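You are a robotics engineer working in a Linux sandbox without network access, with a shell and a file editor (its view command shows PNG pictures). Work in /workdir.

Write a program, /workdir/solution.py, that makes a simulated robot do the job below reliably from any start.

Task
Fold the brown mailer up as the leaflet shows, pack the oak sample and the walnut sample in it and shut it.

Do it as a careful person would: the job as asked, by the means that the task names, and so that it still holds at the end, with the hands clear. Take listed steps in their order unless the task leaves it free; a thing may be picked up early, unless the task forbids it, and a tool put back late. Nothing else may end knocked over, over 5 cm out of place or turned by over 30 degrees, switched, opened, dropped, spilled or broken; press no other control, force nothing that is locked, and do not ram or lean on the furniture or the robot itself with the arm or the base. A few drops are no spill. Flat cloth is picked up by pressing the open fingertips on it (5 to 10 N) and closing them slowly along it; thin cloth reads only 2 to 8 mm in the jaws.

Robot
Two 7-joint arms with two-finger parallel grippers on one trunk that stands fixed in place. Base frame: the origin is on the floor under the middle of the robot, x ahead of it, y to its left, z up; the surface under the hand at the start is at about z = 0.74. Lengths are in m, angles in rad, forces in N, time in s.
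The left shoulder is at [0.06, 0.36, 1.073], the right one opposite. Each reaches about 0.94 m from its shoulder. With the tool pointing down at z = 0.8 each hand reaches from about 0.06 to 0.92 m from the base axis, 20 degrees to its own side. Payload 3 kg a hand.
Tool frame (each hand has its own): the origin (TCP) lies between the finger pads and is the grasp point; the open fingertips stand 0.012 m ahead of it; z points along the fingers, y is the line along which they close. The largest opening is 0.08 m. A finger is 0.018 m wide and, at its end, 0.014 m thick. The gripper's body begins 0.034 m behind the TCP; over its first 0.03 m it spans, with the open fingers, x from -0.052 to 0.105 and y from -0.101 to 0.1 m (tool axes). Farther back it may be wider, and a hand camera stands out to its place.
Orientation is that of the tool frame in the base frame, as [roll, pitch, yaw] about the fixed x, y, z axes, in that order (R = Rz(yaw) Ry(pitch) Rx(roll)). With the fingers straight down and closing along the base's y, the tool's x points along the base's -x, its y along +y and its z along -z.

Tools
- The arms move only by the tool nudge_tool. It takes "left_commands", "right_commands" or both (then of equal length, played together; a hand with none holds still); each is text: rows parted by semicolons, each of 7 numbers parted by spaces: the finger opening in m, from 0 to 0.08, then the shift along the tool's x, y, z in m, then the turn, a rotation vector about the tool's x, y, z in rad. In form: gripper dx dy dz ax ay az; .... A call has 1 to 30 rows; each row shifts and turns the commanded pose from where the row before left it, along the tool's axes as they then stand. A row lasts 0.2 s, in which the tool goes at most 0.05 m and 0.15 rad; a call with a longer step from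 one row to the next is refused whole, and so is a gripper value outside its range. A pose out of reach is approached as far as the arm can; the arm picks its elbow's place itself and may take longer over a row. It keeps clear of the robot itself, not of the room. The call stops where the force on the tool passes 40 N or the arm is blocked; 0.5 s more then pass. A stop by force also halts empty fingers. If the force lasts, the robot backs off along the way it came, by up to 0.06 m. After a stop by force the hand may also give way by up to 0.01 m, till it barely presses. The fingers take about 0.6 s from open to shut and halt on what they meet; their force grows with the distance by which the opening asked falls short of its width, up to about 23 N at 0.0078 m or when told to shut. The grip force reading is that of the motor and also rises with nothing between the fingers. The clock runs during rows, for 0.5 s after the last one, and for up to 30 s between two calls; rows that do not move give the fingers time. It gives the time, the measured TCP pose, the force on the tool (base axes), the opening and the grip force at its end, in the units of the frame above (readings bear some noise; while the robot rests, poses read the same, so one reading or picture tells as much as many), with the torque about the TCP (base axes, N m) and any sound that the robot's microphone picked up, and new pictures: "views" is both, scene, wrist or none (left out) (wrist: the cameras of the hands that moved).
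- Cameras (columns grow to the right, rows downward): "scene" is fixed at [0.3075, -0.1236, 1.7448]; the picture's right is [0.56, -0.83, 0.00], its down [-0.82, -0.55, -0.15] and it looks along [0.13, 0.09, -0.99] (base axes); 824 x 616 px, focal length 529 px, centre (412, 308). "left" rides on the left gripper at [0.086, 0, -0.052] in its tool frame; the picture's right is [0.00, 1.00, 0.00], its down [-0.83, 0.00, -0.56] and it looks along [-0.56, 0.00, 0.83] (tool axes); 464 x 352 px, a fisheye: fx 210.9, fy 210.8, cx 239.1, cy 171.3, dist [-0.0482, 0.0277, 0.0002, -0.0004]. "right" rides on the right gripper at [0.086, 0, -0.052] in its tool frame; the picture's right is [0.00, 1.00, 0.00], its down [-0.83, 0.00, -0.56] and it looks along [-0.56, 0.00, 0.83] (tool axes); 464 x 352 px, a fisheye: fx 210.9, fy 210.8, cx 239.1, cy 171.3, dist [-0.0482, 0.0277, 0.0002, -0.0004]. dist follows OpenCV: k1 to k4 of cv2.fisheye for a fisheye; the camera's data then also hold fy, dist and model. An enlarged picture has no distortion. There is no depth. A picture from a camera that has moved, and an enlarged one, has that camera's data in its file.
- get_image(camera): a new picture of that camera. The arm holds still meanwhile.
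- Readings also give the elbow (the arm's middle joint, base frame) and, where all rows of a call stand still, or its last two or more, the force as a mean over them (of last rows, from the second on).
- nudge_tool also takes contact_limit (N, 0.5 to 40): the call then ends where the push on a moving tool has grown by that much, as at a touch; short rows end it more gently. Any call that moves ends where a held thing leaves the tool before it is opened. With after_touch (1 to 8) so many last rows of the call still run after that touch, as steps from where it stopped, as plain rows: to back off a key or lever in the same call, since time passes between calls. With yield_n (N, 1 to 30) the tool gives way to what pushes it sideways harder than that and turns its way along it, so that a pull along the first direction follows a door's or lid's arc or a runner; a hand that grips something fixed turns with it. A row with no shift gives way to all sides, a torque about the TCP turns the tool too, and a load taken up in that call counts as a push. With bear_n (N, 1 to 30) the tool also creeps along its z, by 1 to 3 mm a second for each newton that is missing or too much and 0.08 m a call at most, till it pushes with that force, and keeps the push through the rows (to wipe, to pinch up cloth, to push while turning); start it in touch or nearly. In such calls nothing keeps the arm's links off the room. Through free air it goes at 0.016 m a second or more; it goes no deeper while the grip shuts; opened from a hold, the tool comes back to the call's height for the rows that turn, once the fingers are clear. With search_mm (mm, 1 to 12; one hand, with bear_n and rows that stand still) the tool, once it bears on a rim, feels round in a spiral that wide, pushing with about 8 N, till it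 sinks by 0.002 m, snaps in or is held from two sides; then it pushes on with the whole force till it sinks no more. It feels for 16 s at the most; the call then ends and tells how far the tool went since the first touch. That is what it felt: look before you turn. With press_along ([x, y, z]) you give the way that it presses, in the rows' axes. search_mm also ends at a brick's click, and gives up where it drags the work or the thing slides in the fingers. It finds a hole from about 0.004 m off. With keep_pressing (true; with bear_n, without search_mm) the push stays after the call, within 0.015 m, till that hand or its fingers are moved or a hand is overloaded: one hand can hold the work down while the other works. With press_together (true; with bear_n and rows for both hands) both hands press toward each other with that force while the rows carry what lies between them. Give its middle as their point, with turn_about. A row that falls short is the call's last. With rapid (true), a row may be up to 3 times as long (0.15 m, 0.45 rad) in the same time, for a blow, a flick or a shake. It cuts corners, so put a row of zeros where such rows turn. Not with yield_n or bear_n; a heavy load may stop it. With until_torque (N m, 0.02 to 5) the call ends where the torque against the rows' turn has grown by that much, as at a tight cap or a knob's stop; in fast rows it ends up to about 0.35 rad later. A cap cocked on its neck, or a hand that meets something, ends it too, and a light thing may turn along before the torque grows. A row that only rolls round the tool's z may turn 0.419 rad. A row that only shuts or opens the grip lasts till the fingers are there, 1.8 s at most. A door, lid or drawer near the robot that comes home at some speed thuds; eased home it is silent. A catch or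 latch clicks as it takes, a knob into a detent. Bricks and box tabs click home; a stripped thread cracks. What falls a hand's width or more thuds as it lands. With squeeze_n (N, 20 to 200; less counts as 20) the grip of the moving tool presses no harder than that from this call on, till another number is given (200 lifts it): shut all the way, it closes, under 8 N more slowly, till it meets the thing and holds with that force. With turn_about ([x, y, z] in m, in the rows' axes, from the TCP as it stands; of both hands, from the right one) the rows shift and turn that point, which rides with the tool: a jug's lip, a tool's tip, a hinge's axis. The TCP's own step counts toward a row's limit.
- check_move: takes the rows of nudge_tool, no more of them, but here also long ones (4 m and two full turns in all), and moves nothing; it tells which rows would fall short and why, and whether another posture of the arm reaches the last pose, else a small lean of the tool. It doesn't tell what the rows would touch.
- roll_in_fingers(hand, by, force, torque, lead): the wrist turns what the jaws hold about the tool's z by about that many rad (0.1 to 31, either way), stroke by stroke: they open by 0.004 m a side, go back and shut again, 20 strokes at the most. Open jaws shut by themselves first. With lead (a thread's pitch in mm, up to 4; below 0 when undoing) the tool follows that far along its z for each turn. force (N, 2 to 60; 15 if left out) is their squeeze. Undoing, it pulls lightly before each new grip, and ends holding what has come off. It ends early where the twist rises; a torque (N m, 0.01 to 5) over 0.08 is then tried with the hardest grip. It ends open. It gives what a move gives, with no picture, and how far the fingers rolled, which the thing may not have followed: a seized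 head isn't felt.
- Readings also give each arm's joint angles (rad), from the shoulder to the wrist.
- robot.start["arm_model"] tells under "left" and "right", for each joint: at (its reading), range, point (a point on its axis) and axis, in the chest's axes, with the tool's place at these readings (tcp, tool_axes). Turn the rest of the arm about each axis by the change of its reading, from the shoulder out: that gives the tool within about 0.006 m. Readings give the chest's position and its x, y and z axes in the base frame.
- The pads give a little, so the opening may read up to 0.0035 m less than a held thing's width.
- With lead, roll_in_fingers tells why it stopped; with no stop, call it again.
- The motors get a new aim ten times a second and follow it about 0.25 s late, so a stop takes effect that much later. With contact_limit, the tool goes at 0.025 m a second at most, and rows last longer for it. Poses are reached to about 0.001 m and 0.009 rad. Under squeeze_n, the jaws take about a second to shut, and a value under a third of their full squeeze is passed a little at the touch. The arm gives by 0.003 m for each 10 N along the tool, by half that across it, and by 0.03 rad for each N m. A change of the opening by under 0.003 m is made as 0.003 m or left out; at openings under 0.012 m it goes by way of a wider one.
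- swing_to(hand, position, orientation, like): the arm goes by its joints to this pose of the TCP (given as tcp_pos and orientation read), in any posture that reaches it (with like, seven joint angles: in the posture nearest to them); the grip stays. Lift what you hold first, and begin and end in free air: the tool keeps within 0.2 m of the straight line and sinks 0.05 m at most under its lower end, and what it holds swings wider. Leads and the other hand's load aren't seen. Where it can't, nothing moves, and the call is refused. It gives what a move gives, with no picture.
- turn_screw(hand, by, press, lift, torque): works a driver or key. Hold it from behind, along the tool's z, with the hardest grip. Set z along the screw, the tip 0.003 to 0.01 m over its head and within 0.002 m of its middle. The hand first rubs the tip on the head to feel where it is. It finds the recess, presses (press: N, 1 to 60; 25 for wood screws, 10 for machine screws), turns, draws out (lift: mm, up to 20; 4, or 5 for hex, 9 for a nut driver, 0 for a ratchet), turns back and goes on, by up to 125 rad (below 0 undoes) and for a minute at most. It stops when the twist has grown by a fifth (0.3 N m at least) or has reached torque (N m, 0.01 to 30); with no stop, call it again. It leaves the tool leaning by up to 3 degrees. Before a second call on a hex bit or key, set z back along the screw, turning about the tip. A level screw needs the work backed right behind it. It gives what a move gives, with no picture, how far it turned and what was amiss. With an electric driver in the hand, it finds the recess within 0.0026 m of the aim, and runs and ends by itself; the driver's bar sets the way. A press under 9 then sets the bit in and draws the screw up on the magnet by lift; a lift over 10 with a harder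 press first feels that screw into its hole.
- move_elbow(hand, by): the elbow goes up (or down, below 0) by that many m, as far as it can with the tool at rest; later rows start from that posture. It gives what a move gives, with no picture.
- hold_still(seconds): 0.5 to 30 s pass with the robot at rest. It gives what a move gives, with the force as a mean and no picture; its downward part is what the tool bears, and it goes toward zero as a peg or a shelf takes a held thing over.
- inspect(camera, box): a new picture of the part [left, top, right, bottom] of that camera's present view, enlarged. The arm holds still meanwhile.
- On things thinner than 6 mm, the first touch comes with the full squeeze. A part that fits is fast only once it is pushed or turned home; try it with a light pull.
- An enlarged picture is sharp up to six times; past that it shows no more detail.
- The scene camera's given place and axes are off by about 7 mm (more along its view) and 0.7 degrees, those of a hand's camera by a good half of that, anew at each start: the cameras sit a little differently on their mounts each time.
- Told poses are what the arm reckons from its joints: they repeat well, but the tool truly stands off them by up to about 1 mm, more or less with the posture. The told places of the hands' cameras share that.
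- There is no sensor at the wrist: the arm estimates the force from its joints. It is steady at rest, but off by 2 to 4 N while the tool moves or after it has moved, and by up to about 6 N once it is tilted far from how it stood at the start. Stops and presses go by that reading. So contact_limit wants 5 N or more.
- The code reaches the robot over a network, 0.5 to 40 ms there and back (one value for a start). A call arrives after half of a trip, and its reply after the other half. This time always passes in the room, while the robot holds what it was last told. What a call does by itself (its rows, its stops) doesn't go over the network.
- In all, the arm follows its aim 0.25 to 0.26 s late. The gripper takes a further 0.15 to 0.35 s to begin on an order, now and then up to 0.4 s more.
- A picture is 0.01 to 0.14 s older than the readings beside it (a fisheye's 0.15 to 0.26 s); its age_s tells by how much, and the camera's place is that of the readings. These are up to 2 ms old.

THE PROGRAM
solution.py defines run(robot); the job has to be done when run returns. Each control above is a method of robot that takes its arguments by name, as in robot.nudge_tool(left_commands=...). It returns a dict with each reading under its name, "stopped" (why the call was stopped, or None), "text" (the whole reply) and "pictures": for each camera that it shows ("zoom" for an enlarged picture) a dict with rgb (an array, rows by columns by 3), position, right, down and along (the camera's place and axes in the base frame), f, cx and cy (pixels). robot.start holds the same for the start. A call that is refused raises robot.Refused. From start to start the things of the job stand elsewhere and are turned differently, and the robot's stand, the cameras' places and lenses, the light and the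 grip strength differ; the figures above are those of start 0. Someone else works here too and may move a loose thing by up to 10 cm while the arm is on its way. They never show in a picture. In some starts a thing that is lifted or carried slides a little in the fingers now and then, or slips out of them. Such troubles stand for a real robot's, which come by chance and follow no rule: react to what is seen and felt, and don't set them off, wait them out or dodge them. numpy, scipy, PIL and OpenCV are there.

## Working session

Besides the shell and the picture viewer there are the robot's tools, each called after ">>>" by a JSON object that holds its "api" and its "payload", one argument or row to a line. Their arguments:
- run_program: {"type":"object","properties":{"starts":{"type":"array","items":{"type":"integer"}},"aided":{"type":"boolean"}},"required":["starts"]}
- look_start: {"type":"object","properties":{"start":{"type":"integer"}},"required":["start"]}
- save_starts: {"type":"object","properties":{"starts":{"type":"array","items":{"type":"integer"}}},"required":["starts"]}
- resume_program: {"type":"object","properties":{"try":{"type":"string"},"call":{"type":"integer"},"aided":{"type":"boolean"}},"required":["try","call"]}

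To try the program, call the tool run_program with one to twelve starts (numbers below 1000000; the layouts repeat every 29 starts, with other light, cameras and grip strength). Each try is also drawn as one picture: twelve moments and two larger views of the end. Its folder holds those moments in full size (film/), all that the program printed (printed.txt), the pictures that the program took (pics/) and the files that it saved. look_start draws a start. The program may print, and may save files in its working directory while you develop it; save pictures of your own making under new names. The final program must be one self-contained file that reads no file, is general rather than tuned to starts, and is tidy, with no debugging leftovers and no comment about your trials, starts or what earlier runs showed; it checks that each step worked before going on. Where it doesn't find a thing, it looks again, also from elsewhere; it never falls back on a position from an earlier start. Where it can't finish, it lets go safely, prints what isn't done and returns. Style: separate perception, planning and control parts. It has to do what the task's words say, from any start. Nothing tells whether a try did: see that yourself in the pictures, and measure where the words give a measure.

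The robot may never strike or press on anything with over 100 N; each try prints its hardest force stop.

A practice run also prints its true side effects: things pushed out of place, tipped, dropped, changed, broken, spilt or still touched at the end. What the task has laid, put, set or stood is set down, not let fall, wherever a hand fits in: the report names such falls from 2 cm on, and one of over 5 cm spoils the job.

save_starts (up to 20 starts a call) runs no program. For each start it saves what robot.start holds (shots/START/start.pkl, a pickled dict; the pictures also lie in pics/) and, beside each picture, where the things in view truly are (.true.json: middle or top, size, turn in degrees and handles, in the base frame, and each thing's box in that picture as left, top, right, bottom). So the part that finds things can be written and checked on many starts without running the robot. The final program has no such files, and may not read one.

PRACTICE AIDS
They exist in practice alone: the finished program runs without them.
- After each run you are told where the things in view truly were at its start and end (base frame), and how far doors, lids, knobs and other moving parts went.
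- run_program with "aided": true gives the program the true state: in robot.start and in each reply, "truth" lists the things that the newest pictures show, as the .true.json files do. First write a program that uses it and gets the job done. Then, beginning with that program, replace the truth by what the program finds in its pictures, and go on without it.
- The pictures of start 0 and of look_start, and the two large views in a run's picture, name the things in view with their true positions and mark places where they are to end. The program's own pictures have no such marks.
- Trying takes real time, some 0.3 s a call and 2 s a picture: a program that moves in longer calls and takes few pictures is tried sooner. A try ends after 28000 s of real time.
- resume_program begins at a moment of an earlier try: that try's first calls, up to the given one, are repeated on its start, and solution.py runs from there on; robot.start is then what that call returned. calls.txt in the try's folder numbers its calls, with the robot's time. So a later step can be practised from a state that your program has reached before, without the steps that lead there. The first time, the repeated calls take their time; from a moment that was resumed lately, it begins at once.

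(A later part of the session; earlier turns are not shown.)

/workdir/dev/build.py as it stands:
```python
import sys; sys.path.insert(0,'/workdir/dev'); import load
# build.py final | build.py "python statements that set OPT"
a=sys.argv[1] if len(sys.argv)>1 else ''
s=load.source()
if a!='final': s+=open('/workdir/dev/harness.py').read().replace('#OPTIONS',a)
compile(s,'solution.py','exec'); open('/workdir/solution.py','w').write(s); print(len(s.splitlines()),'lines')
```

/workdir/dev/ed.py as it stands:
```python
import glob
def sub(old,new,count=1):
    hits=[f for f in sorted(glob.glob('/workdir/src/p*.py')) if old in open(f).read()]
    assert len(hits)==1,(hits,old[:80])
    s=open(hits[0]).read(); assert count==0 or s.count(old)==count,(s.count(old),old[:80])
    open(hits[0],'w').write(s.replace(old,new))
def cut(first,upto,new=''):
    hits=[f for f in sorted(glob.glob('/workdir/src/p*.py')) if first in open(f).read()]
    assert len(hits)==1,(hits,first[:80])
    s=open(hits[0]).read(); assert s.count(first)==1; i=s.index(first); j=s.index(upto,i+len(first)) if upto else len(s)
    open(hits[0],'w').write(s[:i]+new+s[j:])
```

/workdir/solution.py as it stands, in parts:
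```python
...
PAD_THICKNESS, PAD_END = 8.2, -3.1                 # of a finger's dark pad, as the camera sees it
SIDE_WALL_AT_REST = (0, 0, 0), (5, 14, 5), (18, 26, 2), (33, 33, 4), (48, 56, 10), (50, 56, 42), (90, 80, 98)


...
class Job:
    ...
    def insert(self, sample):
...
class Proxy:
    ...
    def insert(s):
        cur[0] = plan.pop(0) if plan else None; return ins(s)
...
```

```bash
cd /workdir; cat > /tmp/e2.py <<'EOF'
import sys; sys.path.insert(0,'/workdir/dev')
from ed import *
sub('''SIDE_WALL_AT_REST = (0, 0, 0), (5, 14, 5), (18, 26, 2), (33, 33, 4), (48, 56, 10), (50, 56, 42), (90, 80, 98)
''','''SIDE_WALL_AT_REST = [(0, 0, 0), (5, 14, 5), (18, 26, 2), (34, 28, 3),      # as it springs back from ever more rolling
                     (42, 37, 3), (48, 52, 8), (50, 56, 42), (90, 80, 98)]
''')
EOF
python3 /tmp/e2.py; python3 dev/build.py final; awk 'length>120' solution.py; python3 -m pyflakes solution.py 2>&1 | head; cp solution.py dev/final_131.py; grep -n "def roll_side_wall" -A62 solution.py
```

```text
2079 lines
python3.13: No module named pyflakes
1834:    def roll_side_wall(self, side):
1835-        self.keep_at(self.box_place)
1836-        hands, self.in_doubt = self.hands, [f"{word(side)} side wall"]
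1837-        if self.scene.mailer.angle(f"{word(side)} outer wall") < 40:
1838-            self.raise_side_wall(side)
1839-        else:
1840-            self.catch_side_wall(side)
1841-        hands.move(side_curl(), step=6)
1842-        hands.move([straddle(95 - gap / 2, 22, gap) for gap in (30, 30, 22, 22, 14, 14)])
1843-        self.scene.expect({**side_folds(word(side), (90, 78, 100)), "back wall": 87, "front wall": 89})
1844-        self.seat_side_wall(side)
1845-        hands.leave_wall()
1846-
1847-    def enter_at_side(self, side, work, later):
1848-        later = [*later, straddle(90, 23, 0)]
1849-        if side < 0:
1850-            return self.enter_at_wall(side, 45, 22, work, later)
1851-        self.enter_at_wall(side, 45, 22, [lid_nudge(115).up(45)], later)
1852-        self.straighten_back_wall()
1853-        self.hands.move([work[0].up(110), *work])
1854-
1855-    def raise_side_wall(self, side):
1856-        """Lift the flat side wall by its edge, stand it up and roll it over, till the jaws are astride it."""
1857-        hands, start, outer = self.hands, side_lip(0, -8), f"{word(side)} outer wall"
1858-        self.enter_at_side(side, [start.up(40), start.up(9)], [start, *map(side_lift, (15, 50, 90))])
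1859-        hands.move([start.up(2), start.up(-.8)], step=2)
1860-        hands.move([side_lip(0, 6).up(-.8)], step=3)
1861-        hands.move([side_lip(a, ramp(a, (15, 50), (6, 2))) for a in span(0, 56, 3)], step=4)
1862-        hands.move([*(side_lip(a, 1) for a in span(50, 26, 6)), side_lip(22, -10), side_lift(0).shifted(14)], step=6)
1863-        hands.move([side_lift(a) for a in span(0, 40, 3)], step=7)
1864-        hands.move([side_lift(a) for a in span(44, 90, 4)], step=12)
1865-        self.scene.expect(side_folds(word(side), (72, 55, 12)))
1866-        self.scene.read(self.scene.look([hands.worker]), outer)
1867-        if self.scene.mailer.angle(outer) < 50:
1868-            raise Trouble("the side wall did not come up")
1869-        hands.move([side_roll(a) for a in span(50, 90, 10)], step=10)
1870-        hands.move([straddle(78, 58, 60), straddle(78, 53, 60), *[straddle(78, 53, 48)] * 3], step=6)
1871-
1872-    def catch_side_wall(self, side):
1873-        """Stand up a side wall that has been rolled before and has sprung back."""
1874-        start, end = side_sweep(215, 33), side_sweep(96, 33)
1875-        self.enter_at_side(side, [start.up(50), start], [end])
1876-        self.hands.move([end], step=8)
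1877-        self.hands.move([side_sweep(96, tilt) for tilt in span(30, 0, 3)], step=8)
1878-
1879-    def straighten_back_wall(self):
1880-        """Push the upright lid forward, so that the back ears lie level under the side walls."""
1881-        self.hands.move([lid_nudge(115), lid_nudge(80)], step=20)
1882-        self.hands.move([lid_nudge(42)], step=8)
1883-        self.hands.move([lid_nudge(60), lid_nudge(70).up(45), lid_nudge(70).shifted(170, 0, 45)])
1884-
1885-    def seat_side_wall(self, side):
1886-        """Squeeze the double wall to bring its tabs into their slots; then ease the grip and push them home."""
1887-        goal = self.clicks_due[side]
1888-        for force, dwell in ((23, 2), (26, 4), (29, 8), (31, 8), (31, 8)):
1889-            self.bear_on_side_wall(0, force, dwell, goal)
1890-            self.bear_on_side_wall(12, force, 2)
1891-            if self.rig.clicks >= goal:
1892-                break
1893-        self.hands.move([straddle(90, 23, 30)] * 3 + [straddle(90, 120, 30)])
1894-        if self.rig.clicks < goal:
1895-            raise Trouble("the tabs did not click")
1896-
```

View /workdir/runs/130_start1458/film.png

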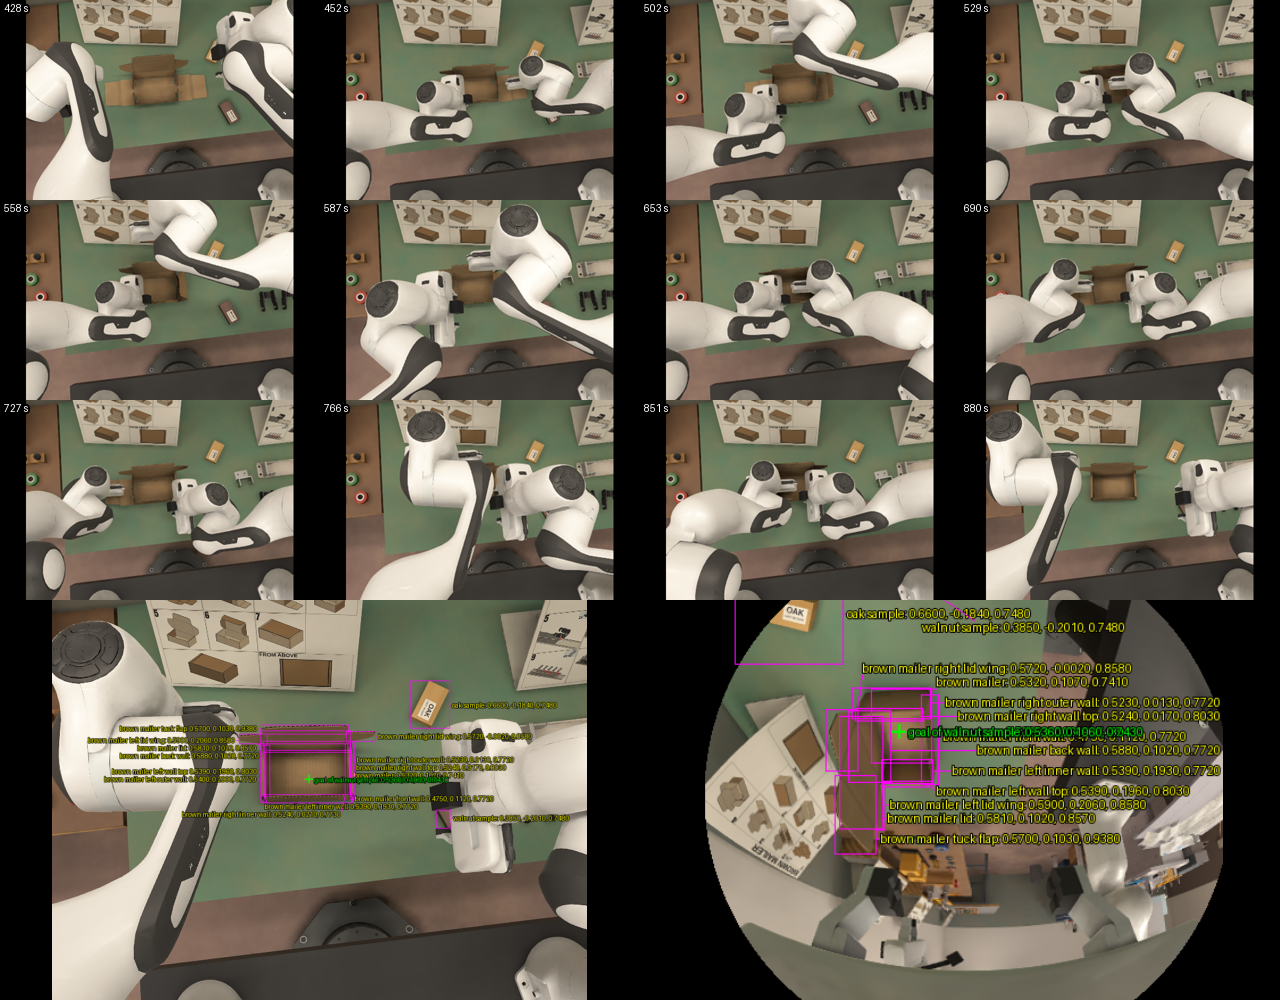

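>>> {"api": "run_program", "payload": {
  "starts": [1748,1757,1752,1754,1755,1759,1762,1763,1764,1765,1746,1749]
}}

```text
start 1748: the program ran to its end; ended at 853 s after 495 calls; force stops 0; side effects: none; picture: runs/131_start1748/film.png
truly, at the start (base frame, m): brown mailer middle [0.462, 0.221, 0.741], turned -7.0 degrees; oak sample middle [0.429, -0.012, 0.748], turned 146.0 degrees; brown mailer inside top [0.463, 0.225, 0.743], turned -7.0 degrees; walnut sample middle [0.481, -0.163, 0.748], turned -159.0 degrees; end bracket middle [0.525, -0.288, 0.757], turned 5.0 degrees; brown mailer lid middle [0.483, 0.392, 0.741], turned to -0.0 degrees (shut 90.0, open 0.0); brown mailer back wall middle [0.473, 0.307, 0.741], turned to -0.0 degrees (shut 90.0, open 0.0); brown mailer left lid wing middle [0.379, 0.405, 0.741], turned to 0.0 degrees (shut 90.0, open 0.0); brown mailer tuck flap middle [0.492, 0.473, 0.741], turned to -0.0 degrees (shut 90.0, open 0.0); brown mailer right front ear middle [0.566, 0.122, 0.741], turned to -0.0 degrees (shut 90.0, open 0.0); brown mailer left back ear middle [0.358, 0.319, 0.741], turned to 0.0 degrees (shut 90.0, open 0.0); chain link middle [0.413, -0.375, 0.757], turned 0.0 degrees; brown mailer right lid wing middle [0.586, 0.38, 0.741], turned to 0.0 degrees (shut 90.0, open 0.0); brown mailer right back ear middle [0.586, 0.292, 0.741], turned to 0.0 degrees (shut 90.0, open 0.0); brown mailer front wall middle [0.452, 0.134, 0.741], turned to 0.0 degrees (shut 90.0, open 0.0); brown mailer left outer wall middle [0.339, 0.235, 0.741], turned to -0.0 degrees (shut 90.0, open 0.0)
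truly, at the end (base frame, m): brown mailer right wall top middle [0.517, 0.01, 0.803], turned to 89.0 degrees (shut 90.0, open 0.0); mailer leaflet middle [0.837, 0.173, 0.873], turned -99.0 degrees; brown mailer right lid wing middle [0.518, 0.018, 0.778], turned to 89.8 degrees (shut 90.0, open 0.0); brown mailer right outer wall middle [0.517, 0.007, 0.772], turned to 89.5 degrees (shut 90.0, open 0.0); brown mailer right inner wall middle [0.517, 0.014, 0.773], turned to 90.3 degrees (shut 90.0, open 0.0); brown mailer left wall top middle [0.526, 0.19, 0.803], turned to 88.6 degrees (shut 90.0, open 0.0); brown mailer lid middle [0.522, 0.1, 0.8], turned to 91.1 degrees (shut 90.0, open 0.0); brown mailer left lid wing middle [0.526, 0.182, 0.778], turned to 89.6 degrees (shut 90.0, open 0.0); brown mailer left outer wall middle [0.526, 0.193, 0.772], turned to 89.5 degrees (shut 90.0, open 0.0); brown mailer front wall middle [0.465, 0.103, 0.772], turned to 89.2 degrees (shut 90.0, open 0.0); brown mailer left inner wall middle [0.526, 0.186, 0.773], turned to 90.7 degrees (shut 90.0, open 0.0); brown mailer back wall middle [0.577, 0.097, 0.772], turned to 91.2 degrees (shut 90.0, open 0.0); end bracket middle [0.525, -0.288, 0.757], turned 5.0 degrees; knurled screw middle [0.718, 0.593, 0.764], turned 90.0 degrees; chain link middle [0.413, -0.375, 0.757], turned 0.0 degrees
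truly, parts that move: brown mailer lid turns from 90 (shut) to 0 (open) degrees: -0 at the start, -0 to 91.1 on the way, 91.1 at the end; brown mailer back wall turns from 90 (shut) to 0 (open) degrees: -0 at the start, -0.5 to 142.4 on the way, 91.2 at the end; brown mailer left lid wing turns from 90 (shut) to 0 (open) degrees: 0 at the start, 0 to 151.7 on the way, 89.6 at the end; brown mailer tuck flap turns from 90 (shut) to 0 (open) degrees: -0 at the start, -19.2 to 115.9 on the way, 88.5 at the end; brown mailer right front ear turns from 90 (shut) to 0 (open) degrees: -0 at the start, -13.8 to 144.7 on the way, 89.5 at the end; brown mailer left back ear turns from 90 (shut) to 0 (open) degrees: 0 at the start, -13.3 to 144 on the way, 89.5 at the end; brown mailer right lid wing turns from 90 (shut) to 0 (open) degrees: 0 at the start, -0.1 to 151.5 on the way, 89.8 at the end; brown mailer right back ear turns from 90 (shut) to 0 (open) degrees: 0 at the start, -13.3 to 142.8 on the way, 89.5 at the end
The samples are packed and the mailer is shut.

start 1757: the program ran to its end; ended at 793 s after 444 calls; force stops 0; side effects: none; picture: runs/131_start1757/film.png
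truly, at the start (base frame, m): brown mailer middle [0.44, 0.094, 0.741], turned -25.0 degrees; oak sample middle [0.319, -0.216, 0.748], turned -35.0 degrees; brown mailer inside top [0.442, 0.098, 0.743], turned -25.0 degrees; walnut sample middle [0.461, -0.228, 0.748], turned 96.0 degrees; end bracket middle [0.475, -0.388, 0.757], turned 5.0 degrees; brown mailer back wall middle [0.477, 0.174, 0.741], turned to -0.0 degrees (shut 90.0, open 0.0); brown mailer lid middle [0.512, 0.251, 0.741], turned to -0.0 degrees (shut 90.0, open 0.0); brown mailer right front ear middle [0.509, -0.032, 0.741], turned to -0.0 degrees (shut 90.0, open 0.0); brown mailer left lid wing middle [0.418, 0.295, 0.741], turned to 0.0 degrees (shut 90.0, open 0.0); brown mailer left back ear middle [0.372, 0.22, 0.741], turned to 0.0 degrees (shut 90.0, open 0.0); brown mailer right lid wing middle [0.607, 0.208, 0.741], turned to 0.0 degrees (shut 90.0, open 0.0); brown mailer tuck flap middle [0.547, 0.325, 0.741], turned to -0.0 degrees (shut 90.0, open 0.0); brown mailer right back ear middle [0.58, 0.124, 0.741], turned to 0.0 degrees (shut 90.0, open 0.0); brown mailer left outer wall middle [0.328, 0.146, 0.741], turned to -0.0 degrees (shut 90.0, open 0.0); brown mailer right outer wall middle [0.553, 0.042, 0.741], turned to -0.0 degrees (shut 90.0, open 0.0); brown mailer left wall top middle [0.297, 0.16, 0.741], turned to -0.0 degrees (shut 90.0, open 0.0)
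truly, at the end (base frame, m): brown mailer right wall top middle [0.517, -0.018, 0.803], turned to 88.7 degrees (shut 90.0, open 0.0); brown mailer right lid wing middle [0.517, -0.01, 0.778], turned to 90.0 degrees (shut 90.0, open 0.0); brown mailer right outer wall middle [0.517, -0.022, 0.772], turned to 89.5 degrees (shut 90.0, open 0.0); brown mailer right inner wall middle [0.517, -0.014, 0.773], turned to 90.6 degrees (shut 90.0, open 0.0); brown mailer left wall top middle [0.515, 0.162, 0.803], turned to 89.3 degrees (shut 90.0, open 0.0); mailer leaflet middle [0.82, 0.107, 0.873], turned -91.0 degrees; brown mailer lid middle [0.516, 0.072, 0.8], turned to 91.3 degrees (shut 90.0, open 0.0); brown mailer left lid wing middle [0.515, 0.154, 0.778], turned to 89.0 degrees (shut 90.0, open 0.0); brown mailer left outer wall middle [0.515, 0.166, 0.772], turned to 89.5 degrees (shut 90.0, open 0.0); brown mailer left inner wall middle [0.515, 0.158, 0.773], turned to 90.0 degrees (shut 90.0, open 0.0); brown mailer front wall middle [0.459, 0.071, 0.772], turned to 89.3 degrees (shut 90.0, open 0.0); brown mailer back wall middle [0.572, 0.073, 0.772], turned to 91.1 degrees (shut 90.0, open 0.0); knurled screw middle [0.668, 0.493, 0.764], turned 90.0 degrees; screw stand middle [0.668, 0.523, 0.753], turned -90.0 degrees; knurled screw middle [0.668, 0.553, 0.764], turned 90.0 degrees; end bracket middle [0.475, -0.388, 0.757], turned 5.0 degrees
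truly, parts that move: brown mailer back wall turns from 90 (shut) to 0 (open) degrees: -0 at the start, -0 to 143.1 on the way, 91.1 at the end; brown mailer lid turns from 90 (shut) to 0 (open) degrees: -0 at the start, -0 to 91.3 on the way, 91.3 at the end; brown mailer right front ear turns from 90 (shut) to 0 (open) degrees: -0 at the start, -14.8 to 146.4 on the way, 89.5 at the end; brown mailer left lid wing turns from 90 (shut) to 0 (open) degrees: 0 at the start, -0.2 to 149.2 on the way, 89 at the end; brown mailer left back ear turns from 90 (shut) to 0 (open) degrees: 0 at the start, -14.7 to 141.4 on the way, 89.5 at the end; brown mailer right lid wing turns from 90 (shut) to 0 (open) degrees: 0 at the start, -0.1 to 151.8 on the way, 90 at the end; brown mailer tuck flap turns from 90 (shut) to 0 (open) degrees: -0 at the start, -19.4 to 117.6 on the way, 88.3 at the end; brown mailer right back ear turns from 90 (shut) to 0 (open) degrees: 0 at the start, -14.7 to 142.2 on the way, 89.5 at the end
The samples are packed and the mailer is shut.

start 1752: the program ran to its end; ended at 876 s after 486 calls; force stops 2, the hardest at 40 N; side effects: none; picture: runs/131_start1752/film.png
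truly, at the start (base frame, m): brown mailer middle [0.504, 0.187, 0.741], turned 122.0 degrees; oak sample middle [0.373, -0.138, 0.748], turned -80.0 degrees; brown mailer inside top [0.5, 0.185, 0.743], turned 122.0 degrees; walnut sample middle [0.61, -0.195, 0.748], turned 18.0 degrees; brown mailer front wall middle [0.577, 0.234, 0.741], turned to 0.0 degrees (shut 90.0, open 0.0); brown mailer right outer wall middle [0.438, 0.292, 0.741], turned to -0.0 degrees (shut 90.0, open 0.0); brown mailer back wall middle [0.43, 0.141, 0.741], turned to -0.0 degrees (shut 90.0, open 0.0); brown mailer right front ear middle [0.515, 0.33, 0.741], turned to -0.0 degrees (shut 90.0, open 0.0); brown mailer right wall top middle [0.42, 0.321, 0.741], turned to 0.0 degrees (shut 90.0, open 0.0); brown mailer right back ear middle [0.37, 0.239, 0.741], turned to 0.0 degrees (shut 90.0, open 0.0); brown mailer right inner wall middle [0.402, 0.349, 0.741], turned to 0.0 degrees (shut 90.0, open 0.0); brown mailer left outer wall middle [0.57, 0.082, 0.741], turned to -0.0 degrees (shut 90.0, open 0.0); brown mailer left front ear middle [0.638, 0.136, 0.741], turned to -0.0 degrees (shut 90.0, open 0.0); brown mailer left back ear middle [0.493, 0.045, 0.741], turned to 0.0 degrees (shut 90.0, open 0.0); end bracket middle [0.475, -0.338, 0.757], turned 5.0 degrees; brown mailer lid middle [0.358, 0.096, 0.741], turned to -0.0 degrees (shut 90.0, open 0.0)
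truly, at the end (base frame, m): brown mailer right wall top middle [0.503, -0.028, 0.803], turned to 88.4 degrees (shut 90.0, open 0.0); mailer leaflet middle [0.805, 0.166, 0.873], turned -90.0 degrees; brown mailer right lid wing middle [0.503, -0.02, 0.778], turned to 89.3 degrees (shut 90.0, open 0.0); brown mailer right outer wall middle [0.503, -0.032, 0.772], turned to 89.5 degrees (shut 90.0, open 0.0); brown mailer right inner wall middle [0.503, -0.024, 0.773], turned to 91.0 degrees (shut 90.0, open 0.0); brown mailer left wall top middle [0.501, 0.152, 0.803], turned to 89.4 degrees (shut 90.0, open 0.0); brown mailer lid middle [0.502, 0.062, 0.8], turned to 91.3 degrees (shut 90.0, open 0.0); brown mailer left lid wing middle [0.502, 0.144, 0.778], turned to 89.7 degrees (shut 90.0, open 0.0); brown mailer left outer wall middle [0.501, 0.156, 0.772], turned to 89.5 degrees (shut 90.0, open 0.0); brown mailer front wall middle [0.445, 0.062, 0.772], turned to 89.3 degrees (shut 90.0, open 0.0); brown mailer left inner wall middle [0.501, 0.148, 0.773], turned to 90.0 degrees (shut 90.0, open 0.0); brown mailer back wall middle [0.558, 0.062, 0.772], turned to 91.1 degrees (shut 90.0, open 0.0); end bracket middle [0.475, -0.338, 0.757], turned 5.0 degrees; knurled screw middle [0.668, 0.543, 0.764], turned 90.0 degrees; chain link middle [0.363, -0.425, 0.757], turned 0.0 degrees; screw stand middle [0.668, 0.573, 0.753], turned -90.0 degrees
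truly, parts that move: brown mailer front wall turns from 90 (shut) to 0 (open) degrees: 0 at the start, 0 to 142 on the way, 89.3 at the end; brown mailer right outer wall turns from 90 (shut) to 0 (open) degrees: -0 at the start, -1.3 to 90.4 on the way, 89.5 at the end; brown mailer back wall turns from 90 (shut) to 0 (open) degrees: -0 at the start, -0 to 143.4 on the way, 91.1 at the end; brown mailer right front ear turns from 90 (shut) to 0 (open) degrees: -0 at the start, -14.8 to 147.8 on the way, 89.5 at the end; brown mailer right wall top turns from 90 (shut) to 0 (open) degrees: 0 at the start, -0.3 to 95.3 on the way, 88.4 at the end; brown mailer right back ear turns from 90 (shut) to 0 (open) degrees: 0 at the start, -16.1 to 142.8 on the way, 89.5 at the end; brown mailer right inner wall turns from 90 (shut) to 0 (open) degrees: 0 at the start, 0 to 111 on the way, 91 at the end; brown mailer left outer wall turns from 90 (shut) to 0 (open) degrees: -0 at the start, -0 to 90.3 on the way, 89.5 at the end
Could not lay the blank in place: stopped in row 18 (right hand): the force on the tool passed its limit at 40 N (the readings are from after the stop); the commanded pose is now the measured one
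The samples are packed and the mailer is shut.

start 1754: the program ran to its end; ended at 795 s after 424 calls; force stops 0; side effects: none; picture: runs/131_start1754/film.png
truly, at the start (base frame, m): brown mailer middle [0.436, 0.095, 0.741], turned -50.0 degrees; oak sample middle [0.383, -0.239, 0.748], turned 177.0 degrees; brown mailer inside top [0.439, 0.097, 0.743], turned -50.0 degrees; walnut sample middle [0.598, -0.225, 0.748], turned -90.0 degrees; brown mailer back wall middle [0.502, 0.151, 0.741], turned to -0.0 degrees (shut 90.0, open 0.0); brown mailer lid middle [0.568, 0.206, 0.741], turned to -0.0 degrees (shut 90.0, open 0.0); brown mailer right lid wing middle [0.635, 0.127, 0.741], turned to 0.0 degrees (shut 90.0, open 0.0); brown mailer right back ear middle [0.575, 0.062, 0.741], turned to 0.0 degrees (shut 90.0, open 0.0); brown mailer tuck flap middle [0.63, 0.259, 0.741], turned to -0.0 degrees (shut 90.0, open 0.0); brown mailer left lid wing middle [0.501, 0.286, 0.741], turned to 0.0 degrees (shut 90.0, open 0.0); brown mailer left back ear middle [0.427, 0.238, 0.741], turned to 0.0 degrees (shut 90.0, open 0.0); brown mailer right outer wall middle [0.516, 0.0, 0.741], turned to -0.0 degrees (shut 90.0, open 0.0); end bracket middle [0.475, -0.388, 0.757], turned 5.0 degrees; brown mailer right wall top middle [0.538, -0.026, 0.741], turned to 0.0 degrees (shut 90.0, open 0.0); mailer leaflet middle [0.806, 0.046, 0.873], turned -93.0 degrees; brown mailer left outer wall middle [0.356, 0.19, 0.741], turned to -0.0 degrees (shut 90.0, open 0.0)
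truly, at the end (base frame, m): brown mailer right wall top middle [0.502, -0.024, 0.803], turned to 88.5 degrees (shut 90.0, open 0.0); brown mailer right lid wing middle [0.503, -0.016, 0.778], turned to 89.7 degrees (shut 90.0, open 0.0); brown mailer right outer wall middle [0.502, -0.027, 0.772], turned to 89.5 degrees (shut 90.0, open 0.0); brown mailer right inner wall middle [0.502, -0.02, 0.773], turned to 90.8 degrees (shut 90.0, open 0.0); brown mailer left wall top middle [0.503, 0.157, 0.803], turned to 88.6 degrees (shut 90.0, open 0.0); brown mailer lid middle [0.503, 0.066, 0.8], turned to 91.4 degrees (shut 90.0, open 0.0); brown mailer left lid wing middle [0.504, 0.149, 0.778], turned to 89.3 degrees (shut 90.0, open 0.0); brown mailer left outer wall middle [0.503, 0.16, 0.772], turned to 89.5 degrees (shut 90.0, open 0.0); brown mailer front wall middle [0.446, 0.067, 0.772], turned to 89.3 degrees (shut 90.0, open 0.0); brown mailer left inner wall middle [0.503, 0.153, 0.773], turned to 90.7 degrees (shut 90.0, open 0.0); mailer leaflet middle [0.809, 0.045, 0.873], turned -93.0 degrees; brown mailer back wall middle [0.559, 0.066, 0.772], turned to 91.0 degrees (shut 90.0, open 0.0); knurled screw middle [0.668, 0.493, 0.764], turned 90.0 degrees; screw stand middle [0.668, 0.523, 0.753], turned -90.0 degrees; knurled screw middle [0.668, 0.553, 0.764], turned 90.0 degrees; end bracket middle [0.475, -0.388, 0.757], turned 5.0 degrees
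truly, parts that move: brown mailer back wall turns from 90 (shut) to 0 (open) degrees: -0 at the start, -0 to 143.8 on the way, 91 at the end; brown mailer lid turns from 90 (shut) to 0 (open) degrees: -0 at the start, -0 to 91.4 on the way, 91.4 at the end; brown mailer right lid wing turns from 90 (shut) to 0 (open) degrees: 0 at the start, -0.2 to 151.2 on the way, 89.7 at the end; brown mailer right back ear turns from 90 (shut) to 0 (open) degrees: 0 at the start, -17 to 144.6 on the way, 89.5 at the end; brown mailer tuck flap turns from 90 (shut) to 0 (open) degrees: -0 at the start, -21.4 to 114.9 on the way, 88.2 at the end; brown mailer left lid wing turns from 90 (shut) to 0 (open) degrees: 0 at the start, 0 to 150.8 on the way, 89.3 at the end; brown mailer left back ear turns from 90 (shut) to 0 (open) degrees: 0 at the start, -17 to 142 on the way, 89.5 at the end; brown mailer right outer wall turns from 90 (shut) to 0 (open) degrees: -0 at the start, -2.6 to 90.4 on the way, 89.5 at the end
Could not fold the front wall: the front wall stands at 12 degrees
The samples are packed and the mailer is shut.

start 1755: the program ran to its end; ended at 784 s after 446 calls; force stops 0; side effects: none; picture: runs/131_start1755/film.png
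truly, at the start (base frame, m): brown mailer middle [0.388, 0.165, 0.741], turned -82.0 degrees; oak sample middle [0.389, -0.14, 0.748], turned -173.0 degrees; brown mailer inside top [0.392, 0.165, 0.743], turned -82.0 degrees; walnut sample middle [0.553, -0.064, 0.748], turned 14.0 degrees; brown mailer left lid wing middle [0.544, 0.293, 0.741], turned to 0.0 degrees (shut 90.0, open 0.0); brown mailer left back ear middle [0.456, 0.291, 0.741], turned to 0.0 degrees (shut 90.0, open 0.0); knurled screw middle [0.668, 0.543, 0.764], turned 90.0 degrees; red sanding drum middle [0.493, 0.543, 0.75], turned 90.0 degrees; brown mailer lid middle [0.559, 0.19, 0.741], turned to -0.0 degrees (shut 90.0, open 0.0); mailer leaflet middle [0.813, 0.046, 0.873], turned -93.0 degrees; brown mailer tuck flap middle [0.64, 0.202, 0.741], turned to -0.0 degrees (shut 90.0, open 0.0); green polishing drum middle [0.578, 0.583, 0.749], turned 90.0 degrees; brown mailer left inner wall middle [0.36, 0.354, 0.741], turned to 0.0 degrees (shut 90.0, open 0.0); screw stand middle [0.668, 0.573, 0.753], turned -90.0 degrees; brown mailer left wall top middle [0.365, 0.321, 0.741], turned to 0.0 degrees (shut 90.0, open 0.0); knurled screw middle [0.668, 0.603, 0.764], turned 90.0 degrees
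truly, at the end (base frame, m): brown mailer middle [0.511, 0.059, 0.741], turned -88.0 degrees; brown mailer right wall top middle [0.513, -0.031, 0.803], turned to 88.9 degrees (shut 90.0, open 0.0); brown mailer right lid wing middle [0.514, -0.023, 0.778], turned to 90.5 degrees (shut 90.0, open 0.0); brown mailer right outer wall middle [0.514, -0.035, 0.772], turned to 89.5 degrees (shut 90.0, open 0.0); brown mailer right inner wall middle [0.513, -0.028, 0.773], turned to 90.4 degrees (shut 90.0, open 0.0); brown mailer left wall top middle [0.508, 0.149, 0.803], turned to 89.8 degrees (shut 90.0, open 0.0); brown mailer lid middle [0.511, 0.059, 0.8], turned to 91.4 degrees (shut 90.0, open 0.0); brown mailer left lid wing middle [0.509, 0.141, 0.778], turned to 90.4 degrees (shut 90.0, open 0.0); brown mailer left outer wall middle [0.508, 0.152, 0.772], turned to 89.5 degrees (shut 90.0, open 0.0); brown mailer front wall middle [0.454, 0.057, 0.772], turned to 89.3 degrees (shut 90.0, open 0.0); brown mailer tuck flap middle [0.457, 0.057, 0.771], turned to 88.2 degrees (shut 90.0, open 0.0); brown mailer left inner wall middle [0.508, 0.145, 0.773], turned to 89.5 degrees (shut 90.0, open 0.0); mailer leaflet middle [0.813, 0.046, 0.873], turned -93.0 degrees; brown mailer back wall middle [0.567, 0.06, 0.772], turned to 91.0 degrees (shut 90.0, open 0.0); end bracket middle [0.475, -0.338, 0.757], turned 5.0 degrees; knurled screw middle [0.668, 0.543, 0.764], turned 90.0 degrees
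truly, parts that move: brown mailer left lid wing turns from 90 (shut) to 0 (open) degrees: 0 at the start, 0 to 152.7 on the way, 90.4 at the end; brown mailer left back ear turns from 90 (shut) to 0 (open) degrees: 0 at the start, -16.5 to 143.2 on the way, 89.5 at the end; brown mailer lid turns from 90 (shut) to 0 (open) degrees: -0 at the start, -0 to 91.4 on the way, 91.4 at the end; brown mailer tuck flap turns from 90 (shut) to 0 (open) degrees: -0 at the start, -17.1 to 118.7 on the way, 88.2 at the end; brown mailer left inner wall turns from 90 (shut) to 0 (open) degrees: 0 at the start, 0 to 103.2 on the way, 89.5 at the end; brown mailer left wall top turns from 90 (shut) to 0 (open) degrees: 0 at the start, -0.3 to 98.2 on the way, 89.8 at the end; brown mailer right inner wall turns from 90 (shut) to 0 (open) degrees: 0 at the start, 0 to 103.3 on the way, 90.4 at the end; brown mailer right wall top turns from 90 (shut) to 0 (open) degrees: 0 at the start, -0.3 to 97.5 on the way, 88.9 at the end
The samples are packed and the mailer is shut.

start 1759: the program ran to its end; ended at 766 s after 430 calls; force stops 1, the hardest at 40 N; side effects: none; picture: runs/131_start1759/film.png
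truly, at the start (base frame, m): brown mailer middle [0.452, 0.1, 0.741], turned -26.0 degrees; oak sample middle [0.4, -0.085, 0.748], turned 172.0 degrees; brown mailer inside top [0.453, 0.104, 0.743], turned -26.0 degrees; walnut sample middle [0.363, -0.205, 0.748], turned 136.0 degrees; brown mailer right lid wing middle [0.622, 0.209, 0.741], turned to 0.0 degrees (shut 90.0, open 0.0); brown mailer lid middle [0.528, 0.255, 0.741], turned to -0.0 degrees (shut 90.0, open 0.0); end bracket middle [0.525, -0.338, 0.757], turned 5.0 degrees; brown mailer tuck flap middle [0.564, 0.328, 0.741], turned to -0.0 degrees (shut 90.0, open 0.0); brown mailer back wall middle [0.49, 0.179, 0.741], turned to -0.0 degrees (shut 90.0, open 0.0); brown mailer right back ear middle [0.593, 0.126, 0.741], turned to 0.0 degrees (shut 90.0, open 0.0); brown mailer left lid wing middle [0.435, 0.302, 0.741], turned to 0.0 degrees (shut 90.0, open 0.0); brown mailer right outer wall middle [0.563, 0.045, 0.741], turned to -0.0 degrees (shut 90.0, open 0.0); brown mailer left back ear middle [0.386, 0.228, 0.741], turned to 0.0 degrees (shut 90.0, open 0.0); brown mailer right wall top middle [0.593, 0.03, 0.741], turned to 0.0 degrees (shut 90.0, open 0.0); chain link middle [0.413, -0.425, 0.757], turned 0.0 degrees; mailer leaflet middle [0.875, 0.124, 0.873], turned -90.0 degrees
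truly, at the end (base frame, m): brown mailer right wall top middle [0.541, -0.027, 0.803], turned to 88.8 degrees (shut 90.0, open 0.0); brown mailer right lid wing middle [0.541, -0.019, 0.778], turned to 89.8 degrees (shut 90.0, open 0.0); brown mailer right outer wall middle [0.541, -0.03, 0.772], turned to 89.5 degrees (shut 90.0, open 0.0); brown mailer right inner wall middle [0.54, -0.023, 0.773], turned to 90.6 degrees (shut 90.0, open 0.0); brown mailer left wall top middle [0.537, 0.153, 0.803], turned to 89.3 degrees (shut 90.0, open 0.0); mailer leaflet middle [0.875, 0.124, 0.873], turned -90.0 degrees; brown mailer lid middle [0.539, 0.063, 0.8], turned to 91.4 degrees (shut 90.0, open 0.0); brown mailer left lid wing middle [0.537, 0.145, 0.778], turned to 90.2 degrees (shut 90.0, open 0.0); brown mailer left outer wall middle [0.536, 0.157, 0.772], turned to 89.5 degrees (shut 90.0, open 0.0); brown mailer front wall middle [0.482, 0.062, 0.772], turned to 89.3 degrees (shut 90.0, open 0.0); brown mailer left inner wall middle [0.537, 0.149, 0.773], turned to 90.0 degrees (shut 90.0, open 0.0); brown mailer back wall middle [0.594, 0.064, 0.772], turned to 91.0 degrees (shut 90.0, open 0.0); end bracket middle [0.525, -0.338, 0.757], turned 5.0 degrees; knurled screw middle [0.718, 0.543, 0.764], turned 90.0 degrees; chain link middle [0.413, -0.425, 0.757], turned 0.0 degrees; screw stand middle [0.718, 0.573, 0.753], turned -90.0 degrees
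truly, parts that move: brown mailer right lid wing turns from 90 (shut) to 0 (open) degrees: 0 at the start, -0.1 to 151.9 on the way, 89.8 at the end; brown mailer lid turns from 90 (shut) to 0 (open) degrees: -0 at the start, -0 to 91.4 on the way, 91.4 at the end; brown mailer tuck flap turns from 90 (shut) to 0 (open) degrees: -0 at the start, -21.4 to 117 on the way, 88.2 at the end; brown mailer back wall turns from 90 (shut) to 0 (open) degrees: -0 at the start, -0 to 143.4 on the way, 91 at the end; brown mailer right back ear turns from 90 (shut) to 0 (open) degrees: 0 at the start, -16.2 to 141 on the way, 89.5 at the end; brown mailer left lid wing turns from 90 (shut) to 0 (open) degrees: 0 at the start, -0.7 to 152.2 on the way, 90.2 at the end; brown mailer right outer wall turns from 90 (shut) to 0 (open) degrees: -0 at the start, -0 to 90.4 on the way, 89.5 at the end; brown mailer left back ear turns from 90 (shut) to 0 (open) degrees: 0 at the start, -16.2 to 142.8 on the way, 89.5 at the end
Could not make room on the bench: stopped in row 17 (right hand): the held thing left the tool; the commanded pose is now the measured one
The samples are packed and the mailer is shut.

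start 1762: the program ran to its end; ended at 792 s after 443 calls; force stops 0; side effects: none; picture: runs/131_start1762/film.png
truly, at the start (base frame, m): brown mailer middle [0.394, 0.08, 0.741], turned -69.0 degrees; oak sample middle [0.363, -0.188, 0.748], turned 91.0 degrees; brown mailer inside top [0.398, 0.081, 0.743], turned -69.0 degrees; walnut sample middle [0.572, -0.227, 0.748], turned 92.0 degrees; end bracket middle [0.475, -0.438, 0.757], turned 5.0 degrees; mailer leaflet middle [0.799, 0.113, 0.873], turned -89.0 degrees; brown mailer tuck flap middle [0.632, 0.17, 0.741], turned to -0.0 degrees (shut 90.0, open 0.0); brown mailer left lid wing middle [0.519, 0.239, 0.741], turned to 0.0 degrees (shut 90.0, open 0.0); brown mailer lid middle [0.555, 0.141, 0.741], turned to -0.0 degrees (shut 90.0, open 0.0); knurled screw middle [0.668, 0.443, 0.764], turned 90.0 degrees; brown mailer right lid wing middle [0.593, 0.043, 0.741], turned to 0.0 degrees (shut 90.0, open 0.0); brown mailer back wall middle [0.476, 0.111, 0.741], turned to -0.0 degrees (shut 90.0, open 0.0); brown mailer left back ear middle [0.434, 0.218, 0.741], turned to 0.0 degrees (shut 90.0, open 0.0); chain link middle [0.363, -0.525, 0.757], turned 0.0 degrees; screw stand middle [0.668, 0.473, 0.753], turned -90.0 degrees; knurled screw middle [0.668, 0.503, 0.764], turned 90.0 degrees
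truly, at the end (base frame, m): brown mailer right wall top middle [0.499, -0.049, 0.803], turned to 89.2 degrees (shut 90.0, open 0.0); mailer leaflet middle [0.803, 0.113, 0.873], turned -89.0 degrees; brown mailer right lid wing middle [0.499, -0.041, 0.778], turned to 90.1 degrees (shut 90.0, open 0.0); brown mailer right outer wall middle [0.499, -0.052, 0.772], turned to 89.5 degrees (shut 90.0, open 0.0); brown mailer right inner wall middle [0.498, -0.045, 0.773], turned to 90.1 degrees (shut 90.0, open 0.0); brown mailer left wall top middle [0.496, 0.131, 0.803], turned to 88.8 degrees (shut 90.0, open 0.0); brown mailer lid middle [0.498, 0.041, 0.8], turned to 91.3 degrees (shut 90.0, open 0.0); brown mailer left lid wing middle [0.497, 0.123, 0.778], turned to 89.0 degrees (shut 90.0, open 0.0); brown mailer left outer wall middle [0.496, 0.135, 0.772], turned to 89.5 degrees (shut 90.0, open 0.0); brown mailer front wall middle [0.44, 0.04, 0.772], turned to 89.3 degrees (shut 90.0, open 0.0); brown mailer left inner wall middle [0.496, 0.127, 0.773], turned to 90.5 degrees (shut 90.0, open 0.0); knurled screw middle [0.668, 0.443, 0.764], turned 90.0 degrees; brown mailer back wall middle [0.553, 0.042, 0.772], turned to 91.1 degrees (shut 90.0, open 0.0); screw stand middle [0.668, 0.473, 0.753], turned -90.0 degrees; knurled screw middle [0.668, 0.503, 0.764], turned 90.0 degrees; green polishing drum middle [0.578, 0.483, 0.749], turned 90.0 degrees
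truly, parts that move: brown mailer tuck flap turns from 90 (shut) to 0 (open) degrees: -0 at the start, -20.2 to 118 on the way, 88.2 at the end; brown mailer left lid wing turns from 90 (shut) to 0 (open) degrees: 0 at the start, -0.8 to 149.8 on the way, 89 at the end; brown mailer lid turns from 90 (shut) to 0 (open) degrees: -0 at the start, -0 to 91.3 on the way, 91.3 at the end; brown mailer right lid wing turns from 90 (shut) to 0 (open) degrees: 0 at the start, -0.1 to 151.9 on the way, 90.1 at the end; brown mailer back wall turns from 90 (shut) to 0 (open) degrees: -0 at the start, -0 to 143.6 on the way, 91.1 at the end; brown mailer left back ear turns from 90 (shut) to 0 (open) degrees: 0 at the start, -16.5 to 140.1 on the way, 89.5 at the end; brown mailer left inner wall turns from 90 (shut) to 0 (open) degrees: 0 at the start, 0 to 103.9 on the way, 90.5 at the end; brown mailer left wall top turns from 90 (shut) to 0 (open) degrees: 0 at the start, -0.3 to 98.2 on the way, 88.8 at the end
The samples are packed and the mailer is shut.

start 1763: the program ran to its end; ended at 829 s after 462 calls; force stops 2, the hardest at 40 N; side effects: none; picture: runs/131_start1763/film.png
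truly, at the start (base frame, m): brown mailer middle [0.44, 0.195, 0.741], turned 156.0 degrees; oak sample middle [0.489, -0.158, 0.748], turned 49.0 degrees; brown mailer inside top [0.439, 0.192, 0.743], turned 156.0 degrees; walnut sample middle [0.667, -0.083, 0.748], turned 80.0 degrees; end bracket middle [0.525, -0.338, 0.757], turned 5.0 degrees; brown mailer front wall middle [0.476, 0.274, 0.741], turned to 0.0 degrees (shut 90.0, open 0.0); brown mailer left front ear middle [0.58, 0.226, 0.741], turned to -0.0 degrees (shut 90.0, open 0.0); brown mailer left lid wing middle [0.465, -0.005, 0.741], turned to 0.0 degrees (shut 90.0, open 0.0); brown mailer left outer wall middle [0.553, 0.145, 0.741], turned to -0.0 degrees (shut 90.0, open 0.0); brown mailer right front ear middle [0.371, 0.321, 0.741], turned to -0.0 degrees (shut 90.0, open 0.0); brown mailer back wall middle [0.405, 0.116, 0.741], turned to -0.0 degrees (shut 90.0, open 0.0); brown mailer left wall top middle [0.584, 0.131, 0.741], turned to 0.0 degrees (shut 90.0, open 0.0); brown mailer right outer wall middle [0.327, 0.246, 0.741], turned to -0.0 degrees (shut 90.0, open 0.0); brown mailer left back ear middle [0.51, 0.07, 0.741], turned to 0.0 degrees (shut 90.0, open 0.0); brown mailer left inner wall middle [0.615, 0.117, 0.741], turned to 0.0 degrees (shut 90.0, open 0.0); brown mailer right wall top middle [0.296, 0.26, 0.741], turned to -0.0 degrees (shut 90.0, open 0.0)
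truly, at the end (base frame, m): brown mailer right wall top middle [0.523, -0.024, 0.803], turned to 88.5 degrees (shut 90.0, open 0.0); brown mailer right lid wing middle [0.524, -0.016, 0.778], turned to 90.8 degrees (shut 90.0, open 0.0); brown mailer right outer wall middle [0.523, -0.028, 0.772], turned to 89.5 degrees (shut 90.0, open 0.0); brown mailer right inner wall middle [0.523, -0.021, 0.773], turned to 90.8 degrees (shut 90.0, open 0.0); brown mailer left wall top middle [0.532, 0.156, 0.803], turned to 90.1 degrees (shut 90.0, open 0.0); mailer leaflet middle [0.863, 0.115, 0.873], turned -89.0 degrees; brown mailer lid middle [0.528, 0.066, 0.8], turned to 91.4 degrees (shut 90.0, open 0.0); brown mailer left lid wing middle [0.532, 0.148, 0.778], turned to 89.7 degrees (shut 90.0, open 0.0); brown mailer left outer wall middle [0.532, 0.159, 0.772], turned to 89.5 degrees (shut 90.0, open 0.0); brown mailer left inner wall middle [0.532, 0.152, 0.773], turned to 89.3 degrees (shut 90.0, open 0.0); brown mailer front wall middle [0.471, 0.068, 0.772], turned to 89.3 degrees (shut 90.0, open 0.0); brown mailer tuck flap middle [0.474, 0.068, 0.771], turned to 88.1 degrees (shut 90.0, open 0.0); brown mailer back wall middle [0.583, 0.063, 0.772], turned to 91.0 degrees (shut 90.0, open 0.0); end bracket middle [0.525, -0.338, 0.757], turned 5.0 degrees; knurled screw middle [0.718, 0.543, 0.764], turned 90.0 degrees; chain link middle [0.413, -0.425, 0.757], turned 0.0 degrees
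truly, parts that move: brown mailer front wall turns from 90 (shut) to 0 (open) degrees: 0 at the start, 0 to 141.6 on the way, 89.3 at the end; brown mailer left front ear turns from 90 (shut) to 0 (open) degrees: -0 at the start, -14 to 145.3 on the way, 89.5 at the end; brown mailer left lid wing turns from 90 (shut) to 0 (open) degrees: 0 at the start, -0.3 to 151.2 on the way, 89.7 at the end; brown mailer left outer wall turns from 90 (shut) to 0 (open) degrees: -0 at the start, -0 to 90.4 on the way, 89.5 at the end; brown mailer right front ear turns from 90 (shut) to 0 (open) degrees: -0 at the start, -14 to 147.4 on the way, 89.5 at the end; brown mailer back wall turns from 90 (shut) to 0 (open) degrees: -0 at the start, -0 to 143.4 on the way, 91 at the end; brown mailer left wall top turns from 90 (shut) to 0 (open) degrees: 0 at the start, -0.3 to 99.2 on the way, 90.1 at the end; brown mailer right outer wall turns from 90 (shut) to 0 (open) degrees: -0 at the start, -0.3 to 90.4 on the way, 89.5 at the end
Could not lay the blank in place: stopped in row 10 (right hand): the force on the tool passed its limit at 40 N (the readings are from after the stop); the commanded pose is now the measured one
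The samples are packed and the mailer is shut.

start 1764: the program ran to its end; ended at 785 s after 447 calls; force stops 0; side effects: none; picture: runs/131_start1764/film.png
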